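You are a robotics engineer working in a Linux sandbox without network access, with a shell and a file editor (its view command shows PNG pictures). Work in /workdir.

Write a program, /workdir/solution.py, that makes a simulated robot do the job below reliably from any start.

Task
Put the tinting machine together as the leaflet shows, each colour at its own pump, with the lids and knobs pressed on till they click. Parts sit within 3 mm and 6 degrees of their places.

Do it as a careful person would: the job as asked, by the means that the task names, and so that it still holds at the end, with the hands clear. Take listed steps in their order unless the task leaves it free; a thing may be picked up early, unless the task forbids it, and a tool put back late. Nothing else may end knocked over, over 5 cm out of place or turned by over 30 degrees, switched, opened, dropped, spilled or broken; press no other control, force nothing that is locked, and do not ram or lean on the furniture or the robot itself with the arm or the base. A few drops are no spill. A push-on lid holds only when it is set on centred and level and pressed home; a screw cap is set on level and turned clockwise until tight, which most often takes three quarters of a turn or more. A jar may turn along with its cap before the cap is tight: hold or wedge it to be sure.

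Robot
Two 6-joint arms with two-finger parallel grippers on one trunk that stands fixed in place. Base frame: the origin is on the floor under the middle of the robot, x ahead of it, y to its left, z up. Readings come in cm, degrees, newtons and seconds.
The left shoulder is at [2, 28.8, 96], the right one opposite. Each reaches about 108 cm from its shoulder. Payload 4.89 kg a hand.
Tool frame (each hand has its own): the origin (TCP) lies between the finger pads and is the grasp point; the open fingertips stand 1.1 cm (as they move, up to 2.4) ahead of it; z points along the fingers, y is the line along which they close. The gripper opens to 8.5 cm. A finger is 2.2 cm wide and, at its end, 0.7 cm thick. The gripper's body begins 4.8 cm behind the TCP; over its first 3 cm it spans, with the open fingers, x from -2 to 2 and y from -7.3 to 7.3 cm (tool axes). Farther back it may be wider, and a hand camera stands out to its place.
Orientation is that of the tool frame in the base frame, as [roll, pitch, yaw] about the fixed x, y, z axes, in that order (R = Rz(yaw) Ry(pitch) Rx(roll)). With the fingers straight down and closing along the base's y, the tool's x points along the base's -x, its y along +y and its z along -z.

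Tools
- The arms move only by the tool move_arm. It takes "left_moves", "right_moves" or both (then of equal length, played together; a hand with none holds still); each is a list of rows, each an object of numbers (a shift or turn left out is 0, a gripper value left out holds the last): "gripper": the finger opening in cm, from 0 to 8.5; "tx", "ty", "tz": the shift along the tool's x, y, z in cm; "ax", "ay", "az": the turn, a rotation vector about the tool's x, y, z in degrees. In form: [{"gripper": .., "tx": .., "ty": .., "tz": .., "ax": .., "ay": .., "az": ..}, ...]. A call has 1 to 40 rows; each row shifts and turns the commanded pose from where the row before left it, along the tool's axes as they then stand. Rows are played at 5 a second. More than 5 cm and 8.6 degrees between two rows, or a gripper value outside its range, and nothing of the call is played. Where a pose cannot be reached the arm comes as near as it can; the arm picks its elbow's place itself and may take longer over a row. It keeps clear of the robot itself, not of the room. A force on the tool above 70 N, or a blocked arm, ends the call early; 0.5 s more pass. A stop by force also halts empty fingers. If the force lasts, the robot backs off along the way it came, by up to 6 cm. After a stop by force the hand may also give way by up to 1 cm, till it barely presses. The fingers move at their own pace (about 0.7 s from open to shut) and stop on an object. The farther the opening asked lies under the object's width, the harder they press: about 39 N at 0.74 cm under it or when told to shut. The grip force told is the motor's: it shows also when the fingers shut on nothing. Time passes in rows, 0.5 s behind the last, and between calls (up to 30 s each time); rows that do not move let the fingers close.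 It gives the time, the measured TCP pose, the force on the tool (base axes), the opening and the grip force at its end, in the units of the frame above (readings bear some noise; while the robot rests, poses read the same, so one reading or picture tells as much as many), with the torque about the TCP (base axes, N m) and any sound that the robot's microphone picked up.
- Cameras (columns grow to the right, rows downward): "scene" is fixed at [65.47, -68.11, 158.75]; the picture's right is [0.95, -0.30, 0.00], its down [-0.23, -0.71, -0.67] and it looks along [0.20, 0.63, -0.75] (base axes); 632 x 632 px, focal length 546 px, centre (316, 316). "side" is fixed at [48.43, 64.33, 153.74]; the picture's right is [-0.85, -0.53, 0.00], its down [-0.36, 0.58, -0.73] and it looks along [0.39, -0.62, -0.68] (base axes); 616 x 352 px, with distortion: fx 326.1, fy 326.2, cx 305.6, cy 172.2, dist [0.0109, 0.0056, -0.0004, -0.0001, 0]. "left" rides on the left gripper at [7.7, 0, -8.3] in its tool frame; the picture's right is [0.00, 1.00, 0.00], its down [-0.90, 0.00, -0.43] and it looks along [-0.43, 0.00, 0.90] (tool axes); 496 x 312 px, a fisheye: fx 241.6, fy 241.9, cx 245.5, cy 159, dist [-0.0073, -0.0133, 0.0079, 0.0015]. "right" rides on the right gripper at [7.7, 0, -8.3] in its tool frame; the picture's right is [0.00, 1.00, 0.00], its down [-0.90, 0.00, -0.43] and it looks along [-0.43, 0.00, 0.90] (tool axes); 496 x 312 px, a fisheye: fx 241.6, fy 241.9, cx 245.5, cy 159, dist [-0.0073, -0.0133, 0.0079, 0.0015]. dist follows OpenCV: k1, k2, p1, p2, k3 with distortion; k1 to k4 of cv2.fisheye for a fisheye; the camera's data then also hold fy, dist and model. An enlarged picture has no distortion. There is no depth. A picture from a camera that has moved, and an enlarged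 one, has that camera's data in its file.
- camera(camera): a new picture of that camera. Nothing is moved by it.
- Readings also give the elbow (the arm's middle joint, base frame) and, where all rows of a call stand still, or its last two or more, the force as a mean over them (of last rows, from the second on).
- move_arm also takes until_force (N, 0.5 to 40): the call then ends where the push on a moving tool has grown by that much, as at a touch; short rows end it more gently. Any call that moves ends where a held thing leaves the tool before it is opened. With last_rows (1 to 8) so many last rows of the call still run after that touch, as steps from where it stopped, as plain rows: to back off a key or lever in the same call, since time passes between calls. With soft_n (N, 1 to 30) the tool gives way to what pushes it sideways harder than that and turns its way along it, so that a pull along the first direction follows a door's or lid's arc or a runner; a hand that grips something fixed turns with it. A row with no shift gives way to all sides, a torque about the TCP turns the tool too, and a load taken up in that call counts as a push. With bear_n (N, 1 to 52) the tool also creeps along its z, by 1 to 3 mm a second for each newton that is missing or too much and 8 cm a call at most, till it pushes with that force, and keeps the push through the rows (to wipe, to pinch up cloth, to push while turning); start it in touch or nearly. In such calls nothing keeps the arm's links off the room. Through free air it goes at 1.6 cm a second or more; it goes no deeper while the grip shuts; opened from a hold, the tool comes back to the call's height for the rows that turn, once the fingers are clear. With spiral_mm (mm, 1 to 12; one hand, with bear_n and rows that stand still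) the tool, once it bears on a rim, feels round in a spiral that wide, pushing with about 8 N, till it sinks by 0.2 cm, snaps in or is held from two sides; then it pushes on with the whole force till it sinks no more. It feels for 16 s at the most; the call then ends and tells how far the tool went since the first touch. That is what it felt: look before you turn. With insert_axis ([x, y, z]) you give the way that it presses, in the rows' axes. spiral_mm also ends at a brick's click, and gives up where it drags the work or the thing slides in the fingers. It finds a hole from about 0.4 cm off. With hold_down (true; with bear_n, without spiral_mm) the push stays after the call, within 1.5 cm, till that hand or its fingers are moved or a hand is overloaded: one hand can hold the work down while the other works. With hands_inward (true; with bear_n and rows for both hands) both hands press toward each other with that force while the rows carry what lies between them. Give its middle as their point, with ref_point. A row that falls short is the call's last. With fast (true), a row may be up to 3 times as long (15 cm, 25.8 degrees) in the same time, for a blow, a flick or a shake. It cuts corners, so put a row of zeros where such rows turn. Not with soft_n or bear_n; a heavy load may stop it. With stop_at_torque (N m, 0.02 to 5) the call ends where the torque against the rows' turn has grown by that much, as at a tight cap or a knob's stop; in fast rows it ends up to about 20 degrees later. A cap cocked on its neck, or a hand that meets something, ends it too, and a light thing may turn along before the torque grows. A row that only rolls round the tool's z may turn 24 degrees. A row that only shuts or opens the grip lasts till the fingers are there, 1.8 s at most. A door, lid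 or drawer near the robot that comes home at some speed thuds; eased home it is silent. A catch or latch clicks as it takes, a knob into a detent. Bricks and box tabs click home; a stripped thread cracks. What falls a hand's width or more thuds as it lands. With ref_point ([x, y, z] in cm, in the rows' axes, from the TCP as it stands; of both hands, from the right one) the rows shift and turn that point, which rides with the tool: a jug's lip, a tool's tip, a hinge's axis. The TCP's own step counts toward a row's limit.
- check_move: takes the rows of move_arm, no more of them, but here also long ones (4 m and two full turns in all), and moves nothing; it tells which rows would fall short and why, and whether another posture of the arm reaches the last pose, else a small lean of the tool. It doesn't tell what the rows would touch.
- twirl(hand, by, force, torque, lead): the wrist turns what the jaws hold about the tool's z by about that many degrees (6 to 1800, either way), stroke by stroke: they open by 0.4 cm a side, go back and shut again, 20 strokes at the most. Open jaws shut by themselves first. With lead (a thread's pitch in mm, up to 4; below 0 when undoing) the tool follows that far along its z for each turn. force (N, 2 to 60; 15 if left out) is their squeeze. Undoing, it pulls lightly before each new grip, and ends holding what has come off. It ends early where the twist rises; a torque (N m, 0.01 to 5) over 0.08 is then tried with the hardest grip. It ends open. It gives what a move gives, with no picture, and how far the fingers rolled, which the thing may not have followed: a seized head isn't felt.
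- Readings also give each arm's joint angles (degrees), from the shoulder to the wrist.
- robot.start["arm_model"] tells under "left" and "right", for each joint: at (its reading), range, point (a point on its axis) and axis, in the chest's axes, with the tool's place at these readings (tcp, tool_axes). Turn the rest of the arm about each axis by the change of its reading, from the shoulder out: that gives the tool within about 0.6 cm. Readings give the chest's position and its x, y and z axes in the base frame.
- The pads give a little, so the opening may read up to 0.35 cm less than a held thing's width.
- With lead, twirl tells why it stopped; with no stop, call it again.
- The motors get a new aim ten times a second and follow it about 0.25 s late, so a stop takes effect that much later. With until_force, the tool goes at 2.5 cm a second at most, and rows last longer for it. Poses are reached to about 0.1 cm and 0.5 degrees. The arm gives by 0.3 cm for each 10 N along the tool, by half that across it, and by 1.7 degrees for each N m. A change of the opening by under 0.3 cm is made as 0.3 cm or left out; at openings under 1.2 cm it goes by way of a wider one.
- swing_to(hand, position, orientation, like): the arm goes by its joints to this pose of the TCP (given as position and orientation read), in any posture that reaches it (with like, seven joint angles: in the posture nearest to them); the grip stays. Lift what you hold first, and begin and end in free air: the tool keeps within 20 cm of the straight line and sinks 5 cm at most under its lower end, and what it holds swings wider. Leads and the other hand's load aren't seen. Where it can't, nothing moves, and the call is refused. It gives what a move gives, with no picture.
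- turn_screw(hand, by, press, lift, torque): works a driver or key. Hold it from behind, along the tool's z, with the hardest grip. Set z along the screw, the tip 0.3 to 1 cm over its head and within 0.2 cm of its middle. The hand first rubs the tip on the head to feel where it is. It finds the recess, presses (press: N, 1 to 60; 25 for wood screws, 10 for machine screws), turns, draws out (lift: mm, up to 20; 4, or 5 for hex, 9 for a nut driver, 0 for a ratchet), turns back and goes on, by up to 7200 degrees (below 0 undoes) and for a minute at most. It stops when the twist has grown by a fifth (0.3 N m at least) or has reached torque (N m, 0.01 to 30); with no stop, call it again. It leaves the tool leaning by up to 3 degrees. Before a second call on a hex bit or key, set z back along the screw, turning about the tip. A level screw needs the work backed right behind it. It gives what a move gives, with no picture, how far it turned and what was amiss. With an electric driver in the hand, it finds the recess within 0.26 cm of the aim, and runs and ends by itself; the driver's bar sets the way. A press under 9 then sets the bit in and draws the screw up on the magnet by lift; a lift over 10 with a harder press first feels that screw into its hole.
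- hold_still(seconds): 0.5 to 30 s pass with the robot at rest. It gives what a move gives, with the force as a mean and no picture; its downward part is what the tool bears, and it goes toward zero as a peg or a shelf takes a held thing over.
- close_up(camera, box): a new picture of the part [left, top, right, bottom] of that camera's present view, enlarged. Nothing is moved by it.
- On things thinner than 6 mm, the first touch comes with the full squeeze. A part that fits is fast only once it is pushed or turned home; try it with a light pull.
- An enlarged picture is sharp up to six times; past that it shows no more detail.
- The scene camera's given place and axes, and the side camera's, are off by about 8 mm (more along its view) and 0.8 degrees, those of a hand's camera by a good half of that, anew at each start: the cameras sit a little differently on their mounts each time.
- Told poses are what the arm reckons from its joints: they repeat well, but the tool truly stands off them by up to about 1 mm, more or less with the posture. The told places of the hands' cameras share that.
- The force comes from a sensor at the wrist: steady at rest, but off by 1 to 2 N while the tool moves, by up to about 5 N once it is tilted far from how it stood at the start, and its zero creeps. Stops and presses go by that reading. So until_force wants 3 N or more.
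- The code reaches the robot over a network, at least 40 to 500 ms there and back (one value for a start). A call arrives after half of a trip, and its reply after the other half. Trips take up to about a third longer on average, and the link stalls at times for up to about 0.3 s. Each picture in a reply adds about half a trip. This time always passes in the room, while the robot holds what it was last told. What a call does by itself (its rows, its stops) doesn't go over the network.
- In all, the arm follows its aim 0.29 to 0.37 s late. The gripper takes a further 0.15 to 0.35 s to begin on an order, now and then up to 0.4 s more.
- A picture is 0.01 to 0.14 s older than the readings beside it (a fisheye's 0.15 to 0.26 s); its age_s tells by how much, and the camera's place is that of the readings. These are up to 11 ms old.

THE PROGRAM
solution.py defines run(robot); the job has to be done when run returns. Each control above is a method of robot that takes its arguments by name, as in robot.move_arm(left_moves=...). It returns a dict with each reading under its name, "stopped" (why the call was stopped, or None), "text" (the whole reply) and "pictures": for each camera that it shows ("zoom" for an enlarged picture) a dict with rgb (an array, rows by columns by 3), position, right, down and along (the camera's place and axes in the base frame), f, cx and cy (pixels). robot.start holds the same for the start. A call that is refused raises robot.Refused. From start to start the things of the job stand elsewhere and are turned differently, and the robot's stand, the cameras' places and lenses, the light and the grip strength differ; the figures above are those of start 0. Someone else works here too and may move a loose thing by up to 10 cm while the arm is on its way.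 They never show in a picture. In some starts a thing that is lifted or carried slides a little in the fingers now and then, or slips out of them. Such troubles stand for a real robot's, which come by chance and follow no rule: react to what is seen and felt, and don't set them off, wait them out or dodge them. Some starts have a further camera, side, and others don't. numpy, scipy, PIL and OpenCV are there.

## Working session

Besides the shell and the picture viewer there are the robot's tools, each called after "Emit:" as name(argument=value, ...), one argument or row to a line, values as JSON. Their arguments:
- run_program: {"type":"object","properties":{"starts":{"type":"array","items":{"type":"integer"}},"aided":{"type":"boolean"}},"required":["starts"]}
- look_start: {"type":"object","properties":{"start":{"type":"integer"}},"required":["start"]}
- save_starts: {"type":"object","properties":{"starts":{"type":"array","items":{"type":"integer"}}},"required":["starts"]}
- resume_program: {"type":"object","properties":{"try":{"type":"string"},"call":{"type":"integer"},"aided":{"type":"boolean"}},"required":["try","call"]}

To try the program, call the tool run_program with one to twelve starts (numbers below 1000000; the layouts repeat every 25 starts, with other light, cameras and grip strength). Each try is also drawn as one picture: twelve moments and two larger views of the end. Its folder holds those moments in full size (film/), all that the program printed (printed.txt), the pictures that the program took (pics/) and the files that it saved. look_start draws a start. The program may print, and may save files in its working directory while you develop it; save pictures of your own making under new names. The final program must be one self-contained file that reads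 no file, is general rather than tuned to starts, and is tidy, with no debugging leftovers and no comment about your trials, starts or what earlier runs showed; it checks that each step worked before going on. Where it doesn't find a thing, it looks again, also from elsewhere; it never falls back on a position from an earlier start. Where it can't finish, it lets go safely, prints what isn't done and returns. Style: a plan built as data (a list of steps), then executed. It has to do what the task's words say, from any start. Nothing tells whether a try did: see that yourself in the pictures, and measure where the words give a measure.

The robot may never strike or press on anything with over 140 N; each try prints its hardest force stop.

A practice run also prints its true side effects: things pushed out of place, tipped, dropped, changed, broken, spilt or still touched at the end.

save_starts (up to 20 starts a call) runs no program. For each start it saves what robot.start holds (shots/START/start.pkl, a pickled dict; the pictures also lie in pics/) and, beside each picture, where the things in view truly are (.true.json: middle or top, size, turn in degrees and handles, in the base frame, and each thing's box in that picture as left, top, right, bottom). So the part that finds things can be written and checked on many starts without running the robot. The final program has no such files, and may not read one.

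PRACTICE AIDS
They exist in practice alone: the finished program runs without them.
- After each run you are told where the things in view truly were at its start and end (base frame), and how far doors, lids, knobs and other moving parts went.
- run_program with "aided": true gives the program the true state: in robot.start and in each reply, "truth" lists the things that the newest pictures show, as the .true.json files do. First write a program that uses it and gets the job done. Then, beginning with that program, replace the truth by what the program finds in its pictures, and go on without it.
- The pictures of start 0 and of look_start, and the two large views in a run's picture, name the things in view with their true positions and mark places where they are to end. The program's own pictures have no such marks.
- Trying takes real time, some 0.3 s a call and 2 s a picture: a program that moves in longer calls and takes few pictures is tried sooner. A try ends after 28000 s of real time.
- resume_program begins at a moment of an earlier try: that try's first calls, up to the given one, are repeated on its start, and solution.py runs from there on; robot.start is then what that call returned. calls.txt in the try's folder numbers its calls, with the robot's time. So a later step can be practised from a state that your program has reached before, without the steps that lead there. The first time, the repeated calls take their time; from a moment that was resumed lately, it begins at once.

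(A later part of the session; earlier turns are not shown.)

Emit:
run_program(
  starts=[2,6,9,10,12,14,15,18,19,24,29,38],
  aided=true,
)

```text
start 2: the program ran to its end; ended at 52 s after 36 calls; force stops 0; side effects: none; picture: runs/007_start2/film.png
truly, at the start (base frame, cm): tinting machine middle [78.5, -7.8, 85.0], turned 92.0 degrees; red canister middle [81.9, 18.7, 84.7], turned 66.0 degrees; stirring paddle middle [74.9, -27.7, 85.7], turned -26.0 degrees; red plunger middle [64.0, -21.3, 84.2], turned 23.0 degrees; yellow canister middle [83.7, 28.9, 84.6], turned 119.0 degrees; stirring paddle middle [78.4, -36.0, 85.7], turned -45.0 degrees; yellow plunger middle [83.9, -45.7, 83.3], turned 62.0 degrees; blue canister middle [77.1, 11.4, 84.7], turned -90.0 degrees; stirring paddle middle [88.5, -21.7, 82.1], turned 161.0 degrees; blue plunger middle [63.9, -11.7, 84.2], turned 172.0 degrees; canister lid middle [69.2, 31.7, 81.6], turned 157.0 degrees; grey stirrer knob middle [66.5, -32.6, 81.8], turned -35.0 degrees; canister lid middle [64.4, 20.3, 81.6], turned 86.0 degrees; grey stirrer knob middle [66.0, -39.5, 81.8], turned -171.0 degrees; canister lid middle [64.6, 9.8, 81.6], turned -157.0 degrees; grey stirrer knob middle [70.6, -49.6, 81.2], turned 69.0 degrees
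truly, at the end (base frame, cm): tinting machine middle [78.5, -7.8, 85.0], turned 92.0 degrees; red canister middle [81.9, 18.7, 84.7], turned 66.0 degrees; stirring paddle middle [74.9, -27.7, 85.7], turned -26.0 degrees; red plunger middle [64.0, -21.3, 84.2], turned 23.0 degrees; yellow canister middle [83.7, 28.9, 84.6], turned 119.0 degrees; stirring paddle middle [78.4, -36.0, 85.7], turned -45.0 degrees; yellow plunger middle [83.9, -45.7, 83.3], turned 62.0 degrees; blue canister middle [77.1, 11.4, 84.7], turned -90.0 degrees; stirring paddle middle [88.5, -21.7, 82.1], turned 161.0 degrees; blue plunger middle [63.9, -11.7, 84.2], turned 172.0 degrees; canister lid middle [69.2, 31.7, 81.6], turned 157.0 degrees; grey stirrer knob middle [66.5, -32.6, 81.8], turned -35.0 degrees; canister lid middle [64.4, 20.3, 81.6], turned 86.0 degrees; grey stirrer knob middle [66.0, -39.5, 81.8], turned -171.0 degrees; canister lid middle [64.6, 9.8, 81.6], turned -157.0 degrees; grey stirrer knob middle [70.6, -49.6, 81.2], turned 69.0 degrees

start 6: the program ran to its end; ended at 44 s after 36 calls; force stops 0; side effects: none; picture: runs/007_start6/film.png
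truly, at the start (base frame, cm): tinting machine middle [76.9, 10.2, 84.9], turned 175.0 degrees; red canister middle [83.0, 26.7, 84.8], turned 75.0 degrees; stirring paddle middle [78.1, -2.3, 85.7], turned -176.0 degrees; red plunger middle [75.8, -29.5, 83.3], turned -31.0 degrees; yellow canister middle [64.0, 23.4, 84.7], turned 11.0 degrees; stirring paddle middle [84.7, -11.3, 85.5], turned 153.0 degrees; yellow plunger middle [63.2, -22.8, 84.2], turned 121.0 degrees; blue canister middle [83.6, 38.5, 84.8], turned -177.0 degrees; stirring paddle middle [67.9, -16.9, 85.7], turned -180.0 degrees; blue plunger middle [69.6, -10.7, 84.2], turned -121.0 degrees; canister lid middle [68.7, 48.8, 81.6], turned 95.0 degrees; grey stirrer knob middle [60.6, -10.1, 81.8], turned -131.0 degrees; canister lid middle [66.8, 39.6, 81.6], turned -90.0 degrees; grey stirrer knob middle [60.6, -16.5, 81.8], turned 109.0 degrees; canister lid middle [66.8, 30.8, 81.6], turned -90.0 degrees; grey stirrer knob middle [64.8, -27.7, 81.8], turned -118.0 degrees
truly, at the end (base frame, cm): tinting machine middle [76.9, 10.2, 84.9], turned 175.0 degrees; red canister middle [83.0, 26.7, 84.8], turned 75.0 degrees; stirring paddle middle [78.1, -2.3, 85.7], turned -176.0 degrees; red plunger middle [75.8, -29.5, 83.3], turned -31.0 degrees; yellow canister middle [64.0, 23.4, 84.7], turned 11.0 degrees; stirring paddle middle [84.7, -11.3, 85.5], turned 153.0 degrees; yellow plunger middle [63.2, -22.8, 84.2], turned 121.0 degrees; blue canister middle [83.6, 38.5, 84.8], turned -177.0 degrees; stirring paddle middle [67.9, -16.9, 85.7], turned -180.0 degrees; blue plunger middle [69.6, -10.7, 84.2], turned -121.0 degrees; canister lid middle [68.7, 48.8, 81.6], turned 95.0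 degrees; grey stirrer knob middle [60.6, -10.1, 81.8], turned -131.0 degrees; canister lid middle [66.8, 39.6, 81.6], turned -90.0 degrees; grey stirrer knob middle [60.6, -16.5, 81.8], turned 109.0 degrees; canister lid middle [66.8, 30.8, 81.6], turned -90.0 degrees; grey stirrer knob middle [64.8, -27.7, 81.8], turned -118.0 degrees

start 9: the program ran to its end; ended at 47 s after 36 calls; force stops 0; side effects: none; picture: runs/007_start9/film.png
truly, at the start (base frame, cm): tinting machine middle [80.2, 6.7, 85.0], turned -90.0 degrees; red canister middle [86.7, 33.8, 84.7], turned -6.0 degrees; stirring paddle middle [98.0, -8.0, 82.1], turned -113.0 degrees; red plunger middle [93.0, -14.6, 81.7], turned 89.0 degrees; yellow canister middle [89.2, 48.1, 84.4], turned 94.0 degrees; stirring paddle middle [85.0, -12.9, 85.7], turned -99.0 degrees; yellow plunger middle [90.1, -22.0, 84.2], turned -33.0 degrees; blue canister middle [88.2, 25.8, 84.7], turned 145.0 degrees; stirring paddle middle [88.2, -30.1, 85.7], turned 99.0 degrees; blue plunger middle [71.9, -13.6, 84.2], turned 82.0 degrees; canister lid middle [72.5, 43.1, 81.6], turned 76.0 degrees; grey stirrer knob middle [76.1, -10.0, 81.8], turned -91.0 degrees; canister lid middle [74.2, 34.6, 81.6], turned 3.0 degrees; grey stirrer knob middle [74.3, -29.0, 81.8], turned 160.0 degrees; canister lid middle [75.5, 25.6, 81.6], turned -90.0 degrees; grey stirrer knob middle [69.8, -32.3, 81.8], turned 171.0 degrees
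truly, at the end (base frame, cm): tinting machine middle [80.2, 6.7, 85.0], turned -90.0 degrees; red canister middle [86.7, 33.8, 84.7], turned -6.0 degrees; stirring paddle middle [98.0, -8.0, 82.1], turned -113.0 degrees; red plunger middle [93.0, -14.6, 81.7], turned 89.0 degrees; yellow canister middle [89.2, 48.1, 84.4], turned 94.0 degrees; stirring paddle middle [85.0, -12.9, 85.7], turned -99.0 degrees; yellow plunger middle [90.1, -22.0, 84.2], turned -33.0 degrees; blue canister middle [88.2, 25.8, 84.7], turned 145.0 degrees; stirring paddle middle [88.2, -30.1, 85.7], turned 99.0 degrees; blue plunger middle [71.9, -13.6, 84.2], turned 82.0 degrees; canister lid middle [72.5, 43.1, 81.6], turned 76.0 degrees; grey stirrer knob middle [76.1, -10.0, 81.8], turned -91.0 degrees; canister lid middle [74.2, 34.6, 81.6], turned 3.0 degrees; grey stirrer knob middle [74.3, -29.0, 81.8], turned 160.0 degrees; canister lid middle [75.5, 25.6, 81.6], turned -90.0 degrees; grey stirrer knob middle [69.8, -32.3, 81.8], turned 171.0 degrees

start 10: the program ran to its end; ended at 52 s after 36 calls; force stops 0; side effects: none; picture: runs/007_start10/film.png
truly, at the start (base frame, cm): tinting machine middle [86.5, 1.1, 84.9], turned 165.0 degrees; red canister middle [83.1, 26.1, 84.7], turned -99.0 degrees; stirring paddle middle [90.1, -14.2, 85.7], turned -171.0 degrees; red plunger middle [73.9, -31.5, 84.2], turned -78.0 degrees; yellow canister middle [92.1, 39.1, 84.7], turned 30.0 degrees; stirring paddle middle [88.4, -26.0, 85.7], turned -45.0 degrees; yellow plunger middle [70.6, -37.6, 84.2], turned -91.0 degrees; blue canister middle [93.5, 16.4, 84.8], turned -95.0 degrees; stirring paddle middle [94.0, -34.3, 85.8], turned 99.0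 degrees; blue plunger middle [82.6, -36.0, 84.2], turned -13.0 degrees; canister lid middle [78.5, 40.3, 81.6], turned -33.0 degrees; grey stirrer knob middle [77.8, -13.6, 81.8], turned 139.0 degrees; canister lid middle [73.9, 30.9, 81.6], turned 121.0 degrees; grey stirrer knob middle [71.3, -26.6, 81.8], turned -9.0 degrees; canister lid middle [81.5, 17.2, 81.6], turned -129.0 degrees; grey stirrer knob middle [74.9, -39.8, 81.3], turned 174.0 degrees
truly, at the end (base frame, cm): tinting machine middle [86.5, 1.1, 84.9], turned 165.0 degrees; red canister middle [83.1, 26.1, 84.7], turned -99.0 degrees; stirring paddle middle [90.1, -14.2, 85.7], turned -171.0 degrees; red plunger middle [73.9, -31.5, 84.2], turned -78.0 degrees; yellow canister middle [92.1, 39.1, 84.7], turned 30.0 degrees; stirring paddle middle [88.4, -26.0, 85.7], turned -45.0 degrees; yellow plunger middle [70.6, -37.6, 84.2], turned -91.0 degrees; blue canister middle [93.5, 16.4, 84.8], turned -95.0 degrees; stirring paddle middle [94.0, -34.3, 85.8], turned 99.0 degrees; blue plunger middle [82.6, -36.0, 84.2], turned -13.0 degrees; canister lid middle [78.5, 40.3, 81.6], turned -33.0 degrees; grey stirrer knob middle [77.8, -13.6, 81.8], turned 139.0 degrees; canister lid middle [73.9, 30.9, 81.6], turned 121.0 degrees; grey stirrer knob middle [71.3, -26.6, 81.8], turned -9.0 degrees; canister lid middle [81.5, 17.2, 81.6], turned -129.0 degrees; grey stirrer knob middle [74.9, -39.8, 81.3], turned 174.0 degrees

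start 12: the program ran to its end; ended at 51 s after 36 calls; force stops 0; side effects: none; picture: runs/007_start12/film.png
truly, at the start (base frame, cm): tinting machine middle [81.6, 7.0, 85.0], turned -90.0 degrees; red canister middle [85.9, 26.1, 84.7], turned 80.0 degrees; stirring paddle middle [98.4, 0.1, 82.1], turned -15.0 degrees; red plunger middle [79.4, -21.6, 84.2], turned -75.0 degrees; yellow canister middle [90.8, 49.3, 84.3], turned -152.0 degrees; stirring paddle middle [86.0, -19.5, 85.7], turned 3.0 degrees; yellow plunger middle [79.8, -34.5, 83.3], turned 41.0 degrees; blue canister middle [93.5, 8.1, 84.6], turned 93.0 degrees; stirring paddle middle [86.9, -31.0, 85.7], turned 166.0 degrees; blue plunger middle [94.0, -27.7, 83.3], turned 144.0 degrees; canister lid middle [80.3, 47.6, 81.5], turned -151.0 degrees; grey stirrer knob middle [74.8, -13.0, 81.8], turned -90.0 degrees; canister lid middle [76.8, 34.6, 81.6], turned -90.0 degrees; grey stirrer knob middle [72.6, -18.7, 81.8], turned -111.0 degrees; canister lid middle [76.8, 25.8, 81.6], turned -90.0 degrees; grey stirrer knob middle [73.5, -31.5, 81.8], turned -36.0 degrees
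truly, at the end (base frame, cm): tinting machine middle [81.6, 7.0, 85.0], turned -90.0 degrees; red canister middle [85.9, 26.1, 84.7], turned 80.0 degrees; stirring paddle middle [98.4, 0.1, 82.1], turned -15.0 degrees; red plunger middle [79.4, -21.6, 84.2], turned -75.0 degrees; yellow canister middle [90.8, 49.3, 84.3], turned -152.0 degrees; stirring paddle middle [86.0, -19.5, 85.7], turned 3.0 degrees; yellow plunger middle [79.8, -34.5, 83.3], turned 41.0 degrees; blue canister middle [93.5, 8.1, 84.6], turned 93.0 degrees; stirring paddle middle [86.9, -31.0, 85.7], turned 166.0 degrees; blue plunger middle [94.0, -27.7, 83.3], turned 144.0 degrees; canister lid middle [80.3, 47.6, 81.5], turned -151.0 degrees; grey stirrer knob middle [74.8, -13.0, 81.8], turned -90.0 degrees; canister lid middle [76.8, 34.6, 81.6], turned -90.0 degrees; grey stirrer knob middle [72.6, -18.7, 81.8], turned -111.0 degrees; canister lid middle [76.8, 25.8, 81.6], turned -90.0 degrees; grey stirrer knob middle [73.5, -31.5, 81.8], turned -36.0 degrees

start 14: the program ran to its end; ended at 47 s after 36 calls; force stops 0; side effects: none; picture: runs/007_start14/film.png
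truly, at the start (base frame, cm): tinting machine middle [81.6, -8.0, 85.0], turned -90.0 degrees; red canister middle [81.4, 23.1, 84.7], turned 0.0 degrees; stirring paddle middle [72.8, -56.2, 81.6], turned 22.0 degrees; red plunger middle [105.2, -19.0, 81.5], turned 107.0 degrees; yellow canister middle [87.5, 30.9, 84.7], turned -144.0 degrees; stirring paddle middle [88.4, -36.0, 85.7], turned -45.0 degrees; yellow plunger middle [94.3, -33.0, 83.3], turned -178.0 degrees; blue canister middle [94.4, 18.0, 84.8], turned 63.0 degrees; stirring paddle middle [83.6, -56.6, 81.6], turned -22.0 degrees; blue plunger middle [91.7, -2.7, 84.2], turned 131.0 degrees; canister lid middle [72.0, 31.0, 81.5], turned 120.0 degrees; grey stirrer knob middle [71.0, -19.6, 81.8], turned 145.0 degrees; canister lid middle [72.7, 21.3, 81.6], turned -54.0 degrees; grey stirrer knob middle [74.9, -27.9, 81.8], turned 73.0 degrees; canister lid middle [76.8, 10.8, 81.6], turned -90.0 degrees; grey stirrer knob middle [79.1, -41.4, 81.8], turned 170.0 degrees
truly, at the end (base frame, cm): tinting machine middle [81.6, -8.0, 85.0], turned -90.0 degrees; red canister middle [81.4, 23.1, 84.7], turned 0.0 degrees; stirring paddle middle [72.8, -56.2, 81.6], turned 22.0 degrees; red plunger middle [105.2, -19.0, 81.5], turned 107.0 degrees; yellow canister middle [87.5, 30.9, 84.7], turned -144.0 degrees; stirring paddle middle [88.4, -36.0, 85.7], turned -45.0 degrees; yellow plunger middle [94.3, -33.0, 83.3], turned -178.0 degrees; blue canister middle [94.4, 18.0, 84.8], turned 63.0 degrees; stirring paddle middle [83.6, -56.6, 81.6], turned -22.0 degrees; blue plunger middle [91.7, -2.7, 84.2], turned 131.0 degrees; canister lid middle [72.0, 31.0, 81.5], turned 120.0 degrees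; grey stirrer knob middle [71.0, -19.6, 81.8], turned 145.0 degrees; canister lid middle [72.7, 21.3, 81.6], turned -54.0 degrees; grey stirrer knob middle [74.9, -27.9, 81.8], turned 73.0 degrees; canister lid middle [76.8, 10.8, 81.6], turned -90.0 degrees; grey stirrer knob middle [79.1, -41.4, 81.8], turned 170.0 degrees

start 15: the program ran to its end; ended at 54 s after 36 calls; force stops 0; side effects: none; picture: runs/007_start15/film.png
truly, at the start (base frame, cm): tinting machine middle [81.6, 7.0, 85.0], turned -90.0 degrees; red canister middle [92.9, 35.5, 84.8], turned -22.0 degrees; stirring paddle middle [75.3, -30.4, 85.7], turned -53.0 degrees; red plunger middle [79.9, -10.4, 84.2], turned -159.0 degrees; yellow canister middle [89.7, 48.8, 84.3], turned 128.0 degrees; stirring paddle middle [97.8, -18.0, 82.4], turned -100.0 degrees; yellow plunger middle [88.5, -27.2, 84.2], turned 3.0 degrees; blue canister middle [91.5, 27.1, 84.7], turned 133.0 degrees; stirring paddle middle [87.2, -32.5, 85.7], turned 6.0 degrees; blue plunger middle [96.1, -2.9, 81.4], turned 99.0 degrees; canister lid middle [76.2, 48.5, 81.3], turned -112.0 degrees; grey stirrer knob middle [71.7, -12.4, 81.8], turned 146.0 degrees; canister lid middle [76.8, 34.6, 81.6], turned -90.0 degrees; grey stirrer knob middle [73.1, -17.3, 81.8], turned -121.0 degrees; canister lid middle [76.8, 25.8, 81.6], turned -90.0 degrees; grey stirrer knob middle [74.7, -23.7, 81.8], turned -154.0 degrees
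truly, at the end (base frame, cm): tinting machine middle [81.6, 7.0, 85.0], turned -90.0 degrees; red canister middle [92.9, 35.5, 84.8], turned -22.0 degrees; stirring paddle middle [75.3, -30.4, 85.7], turned -53.0 degrees; red plunger middle [79.9, -10.4, 84.2], turned -159.0 degrees; yellow canister middle [89.7, 48.8, 84.3], turned 128.0 degrees; stirring paddle middle [97.8, -18.0, 82.4], turned -100.0 degrees; yellow plunger middle [88.5, -27.2, 84.2], turned 3.0 degrees; blue canister middle [91.5, 27.1, 84.7], turned 133.0 degrees; stirring paddle middle [87.2, -32.5, 85.7], turned 6.0 degrees; blue plunger middle [96.1, -2.9, 81.4], turned 99.0 degrees; canister lid middle [76.2, 48.5, 81.3], turned -112.0 degrees; grey stirrer knob middle [71.7, -12.4, 81.8], turned 146.0 degrees; canister lid middle [76.8, 34.6, 81.6], turned -90.0 degrees; grey stirrer knob middle [73.1, -17.3, 81.8], turned -121.0 degrees; canister lid middle [76.8, 25.8, 81.6], turned -90.0 degrees; grey stirrer knob middle [74.7, -23.7, 81.8], turned -154.0 degrees

start 18: the program ran to its end; ended at 54 s after 36 calls; force stops 0; side effects: none; picture: runs/007_start18/film.png
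truly, at the start (base frame, cm): tinting machine middle [86.6, -8.0, 85.0], turned -90.0 degrees; red canister middle [91.1, 34.1, 84.3], turned 158.0 degrees; stirring paddle middle [93.4, -28.0, 85.7], turned -45.0 degrees; red plunger middle [80.3, -42.3, 84.2], turned -163.0 degrees; yellow canister middle [99.9, 33.7, 84.5], turned -80.0 degrees; stirring paddle middle [93.4, -36.0, 85.7], turned -45.0 degrees; yellow plunger middle [83.3, -26.3, 84.2], turned 140.0 degrees; blue canister middle [90.2, 22.9, 84.7], turned 11.0 degrees; stirring paddle middle [88.6, -57.1, 81.6], turned -23.0 degrees; blue plunger middle [96.5, -9.0, 84.2], turned 92.0 degrees; canister lid middle [78.8, 34.0, 81.3], turned 54.0 degrees; grey stirrer knob middle [75.5, -23.1, 81.8], turned -110.0 degrees; canister lid middle [78.6, 24.6, 81.6], turned -26.0 degrees; grey stirrer knob middle [81.4, -34.1, 81.8], turned 173.0 degrees; canister lid middle [81.8, 10.8, 81.6], turned -90.0 degrees; grey stirrer knob middle [81.1, -50.2, 81.3], turned -5.0 degrees
truly, at the end (base frame, cm): tinting machine middle [86.6, -8.0, 85.0], turned -90.0 degrees; red canister middle [91.1, 34.1, 84.3], turned 158.0 degrees; stirring paddle middle [93.4, -28.0, 85.7], turned -45.0 degrees; red plunger middle [80.3, -42.3, 84.2], turned -163.0 degrees; yellow canister middle [99.9, 33.7, 84.5], turned -80.0 degrees; stirring paddle middle [93.4, -36.0, 85.7], turned -45.0 degrees; yellow plunger middle [83.3, -26.3, 84.2], turned 140.0 degrees; blue canister middle [90.2, 22.9, 84.7], turned 11.0 degrees; stirring paddle middle [88.6, -57.1, 81.6], turned -23.0 degrees; blue plunger middle [96.5, -9.0, 84.2], turned 92.0 degrees; canister lid middle [78.8, 34.0, 81.3], turned 54.0 degrees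; grey stirrer knob middle [75.5, -23.1, 81.8], turned -110.0 degrees; canister lid middle [78.6, 24.6, 81.6], turned -26.0 degrees; grey stirrer knob middle [81.4, -34.1, 81.8], turned 173.0 degrees; canister lid middle [81.8, 10.8, 81.6], turned -90.0 degrees; grey stirrer knob middle [81.1, -50.2, 81.3], turned -5.0 degrees

start 19: the program ran to its end; ended at 57 s after 36 calls; force stops 0; side effects: none; picture: runs/007_start19/film.png
truly, at the start (base frame, cm): tinting machine middle [81.6, -3.7, 85.0], turned -89.0 degrees; red canister middle [84.2, 23.7, 84.7], turned -2.0 degrees; stirring paddle middle [97.4, -9.9, 82.1], turned 161.0 degrees; red plunger middle [92.2, -42.7, 84.2], turned 51.0 degrees; yellow canister middle [91.5, 33.9, 84.7], turned 126.0 degrees; stirring paddle middle [88.7, -31.6, 85.7], turned -44.0 degrees; yellow plunger middle [90.2, -23.6, 84.2], turned -90.0 degrees; blue canister middle [86.9, 15.8, 84.7], turned -89.0 degrees; stirring paddle middle [85.2, -40.7, 85.7], turned -23.0 degrees; blue plunger middle [71.0, -28.0, 84.2], turned -85.0 degrees; canister lid middle [77.1, 36.8, 81.5], turned -104.0 degrees; grey stirrer knob middle [71.2, -22.9, 81.8], turned -74.0 degrees; canister lid middle [76.5, 23.9, 81.6], turned -89.0 degrees; grey stirrer knob middle [76.2, -29.9, 81.8], turned -122.0 degrees; canister lid middle [76.6, 15.1, 81.6], turned -89.0 degrees; grey stirrer knob middle [76.3, -47.0, 80.9], turned 44.0 degrees
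truly, at the end (base frame, cm): tinting machine middle [81.6, -3.7, 85.0], turned -89.0 degrees; red canister middle [84.2, 23.7, 84.7], turned -2.0 degrees; stirring paddle middle [97.4, -9.9, 82.1], turned 161.0 degrees; red plunger middle [92.2, -42.7, 84.2], turned 51.0 degrees; yellow canister middle [91.5, 33.9, 84.7], turned 126.0 degrees; stirring paddle middle [88.7, -31.6, 85.7], turned -44.0 degrees; yellow plunger middle [90.2, -23.6, 84.2], turned -90.0 degrees; blue canister middle [86.9, 15.8, 84.7], turned -89.0 degrees; stirring paddle middle [85.2, -40.7, 85.7], turned -23.0 degrees; blue plunger middle [71.0, -28.0, 84.2], turned -85.0 degrees; canister lid middle [77.1, 36.8, 81.5], turned -104.0 degrees; grey stirrer knob middle [71.2, -22.9, 81.8], turned -74.0 degrees; canister lid middle [76.5, 23.9, 81.6], turned -89.0 degrees; grey stirrer knob middle [76.2, -29.9, 81.8], turned -122.0 degrees; canister lid middle [76.6, 15.1, 81.6], turned -89.0 degrees; grey stirrer knob middle [76.3, -47.0, 80.9], turned 44.0 degrees

start 24: the program ran to its end; ended at 62 s after 36 calls; force stops 0; side effects: none; picture: runs/007_start24/film.png
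truly, at the start (base frame, cm): tinting machine middle [83.3, -1.8, 84.9], turned -11.0 degrees; red canister middle [86.8, 33.1, 84.7], turned 129.0 degrees; stirring paddle middle [93.1, -19.4, 82.3], turned -142.0 degrees; red plunger middle [73.4, -13.6, 84.2], turned -103.0 degrees; yellow canister middle [87.8, 44.0, 84.4], turned -31.0 degrees; stirring paddle middle [83.4, -26.0, 85.7], turned -45.0 degrees; yellow plunger middle [72.0, -37.4, 84.2], turned 127.0 degrees; blue canister middle [83.7, 19.1, 84.7], turned -51.0 degrees; stirring paddle middle [80.5, -37.6, 85.7], turned 145.0 degrees; blue plunger middle [76.4, -18.0, 84.2], turned -90.0 degrees; canister lid middle [71.8, 38.4, 81.6], turned -90.0 degrees; grey stirrer knob middle [67.7, -14.1, 81.8], turned -41.0 degrees; canister lid middle [71.8, 29.6, 81.6], turned -90.0 degrees; grey stirrer knob middle [66.8, -25.4, 81.8], turned 179.0 degrees; canister lid middle [68.0, 21.5, 81.6], turned 174.0 degrees; grey stirrer knob middle [66.4, -34.4, 81.8], turned -12.0 degrees
truly, at the end (base frame, cm): tinting machine middle [83.3, -1.8, 84.9], turned -11.0 degrees; red canister middle [86.8, 33.1, 84.7], turned 129.0 degrees; stirring paddle middle [93.1, -19.4, 82.3], turned -142.0 degrees; red plunger middle [73.4, -13.6, 84.2], turned -103.0 degrees; yellow canister middle [87.8, 44.0, 84.4], turned -31.0 degrees; stirring paddle middle [83.4, -26.0, 85.7], turned -45.0 degrees; yellow plunger middle [72.0, -37.4, 84.2], turned 127.0 degrees; blue canister middle [83.7, 19.1, 84.7], turned -51.0 degrees; stirring paddle middle [80.5, -37.6, 85.7], turned 145.0 degrees; blue plunger middle [76.4, -18.0, 84.2], turned -90.0 degrees; canister lid middle [71.8, 38.4, 81.6], turned -90.0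 degrees; grey stirrer knob middle [67.7, -14.1, 81.8], turned -41.0 degrees; canister lid middle [71.8, 29.6, 81.6], turned -90.0 degrees; grey stirrer knob middle [66.8, -25.4, 81.8], turned 179.0 degrees; canister lid middle [68.0, 21.5, 81.6], turned 174.0 degrees; grey stirrer knob middle [66.4, -34.4, 81.8], turned -12.0 degrees

start 29: the program ran to its end; ended at 54 s after 36 calls; force stops 0; side effects: none; picture: runs/007_start29/film.png
truly, at the start (base frame, cm): tinting machine middle [66.5, -7.8, 85.0], turned -89.0 degrees; red canister middle [76.6, 22.0, 84.7], turned 100.0 degrees; stirring paddle middle [77.0, -28.9, 85.7], turned 26.0 degrees; red plunger middle [55.7, -12.3, 84.2], turned 118.0 degrees; yellow canister middle [76.9, 29.8, 84.7], turned 6.0 degrees; stirring paddle middle [66.2, -30.3, 85.7], turned 27.0 degrees; yellow plunger middle [57.5, -49.5, 83.3], turned -150.0 degrees; blue canister middle [72.9, 11.1, 84.7], turned -15.0 degrees; stirring paddle middle [77.7, -43.5, 85.7], turned -8.0 degrees; blue plunger middle [81.0, -8.3, 81.3], turned -97.0 degrees; canister lid middle [62.2, 33.4, 81.4], turned 168.0 degrees; grey stirrer knob middle [60.0, -31.3, 81.8], turned 1.0 degrees; canister lid middle [63.8, 19.8, 81.6], turned 167.0 degrees; grey stirrer knob middle [60.5, -39.0, 81.8], turned 67.0 degrees; canister lid middle [61.3, 10.9, 81.6], turned -89.0 degrees; grey stirrer knob middle [64.8, -49.6, 80.9], turned 64.0 degrees
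truly, at the end (base frame, cm): tinting machine middle [66.5, -7.8, 85.0], turned -89.0 degrees; red canister middle [76.6, 22.0, 84.7], turned 100.0 degrees; stirring paddle middle [77.0, -28.9, 85.7], turned 26.0 degrees; red plunger middle [55.7, -12.3, 84.2], turned 118.0 degrees; yellow canister middle [76.9, 29.8, 84.7], turned 6.0 degrees; stirring paddle middle [66.2, -30.3, 85.7], turned 27.0 degrees; yellow plunger middle [57.5, -49.5, 83.3], turned -150.0 degrees; blue canister middle [72.9, 11.1, 84.7], turned -15.0 degrees; stirring paddle middle [77.7, -43.5, 85.7], turned -8.0 degrees; blue plunger middle [81.0, -8.3, 81.3], turned -97.0 degrees; canister lid middle [62.2, 33.4, 81.4], turned 168.0 degrees; grey stirrer knob middle [60.0, -31.3, 81.8], turned 1.0 degrees; canister lid middle [63.8, 19.8, 81.6], turned 167.0 degrees; grey stirrer knob middle [60.5, -39.0, 81.8], turned 67.0 degrees; canister lid middle [61.3, 10.9, 81.6], turned -89.0 degrees; grey stirrer knob middle [64.8, -49.6, 80.9], turned 64.0 degrees

start 38: the program ran to its end; ended at 49 s after 36 calls; force stops 0; side effects: none; picture: runs/007_start38/film.png
truly, at the start (base frame, cm): tinting machine middle [71.6, 2.0, 85.0], turned -90.0 degrees; red canister middle [84.9, 40.2, 84.5], turned 65.0 degrees; stirring paddle middle [84.5, -4.2, 85.5], turned -33.0 degrees; red plunger middle [60.5, -22.1, 84.2], turned 171.0 degrees; yellow canister middle [73.2, 38.7, 84.7], turned 76.0 degrees; stirring paddle middle [84.8, -17.2, 85.5], turned 4.0 degrees; yellow plunger middle [76.6, -37.6, 84.2], turned -70.0 degrees; blue canister middle [74.0, 21.6, 84.7], turned -90.0 degrees; stirring paddle middle [87.4, -41.2, 82.0], turned 25.0 degrees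; blue plunger middle [62.8, -39.0, 83.3], turned -7.0 degrees; canister lid middle [64.8, 43.6, 81.3], turned 160.0 degrees; grey stirrer knob middle [60.7, -15.6, 81.8], turned -161.0 degrees; canister lid middle [66.8, 29.6, 81.6], turned -90.0 degrees; grey stirrer knob middle [68.3, -23.5, 81.8], turned -52.0 degrees; canister lid middle [66.8, 20.8, 81.6], turned -90.0 degrees; grey stirrer knob middle [62.3, -33.9, 81.8], turned 159.0 degrees
truly, at the end (base frame, cm): tinting machine middle [71.6, 2.0, 85.0], turned -90.0 degrees; red canister middle [84.9, 40.2, 84.5], turned 65.0 degrees; stirring paddle middle [84.5, -4.2, 85.5], turned -33.0 degrees; red plunger middle [60.5, -22.1, 84.2], turned 171.0 degrees; yellow canister middle [73.2, 38.7, 84.7], turned 76.0 degrees; stirring paddle middle [84.8, -17.2, 85.5], turned 4.0 degrees; yellow plunger middle [76.6, -37.6, 84.2], turned -70.0 degrees; blue canister middle [74.0, 21.6, 84.7], turned -90.0 degrees; stirring paddle middle [87.4, -41.2, 82.0], turned 25.0 degrees; blue plunger middle [62.8, -39.0, 83.3], turned -7.0 degrees; canister lid middle [64.8, 43.6, 81.3], turned 160.0 degrees; grey stirrer knob middle [60.7, -15.6, 81.8], turned -161.0 degrees; canister lid middle [66.8, 29.6, 81.6], turned -90.0 degrees; grey stirrer knob middle [68.3, -23.5, 81.8], turned -52.0 degrees; canister lid middle [66.8, 20.8, 81.6], turned -90.0 degrees; grey stirrer knob middle [62.3, -33.9, 81.8], turned 159.0 degrees
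```

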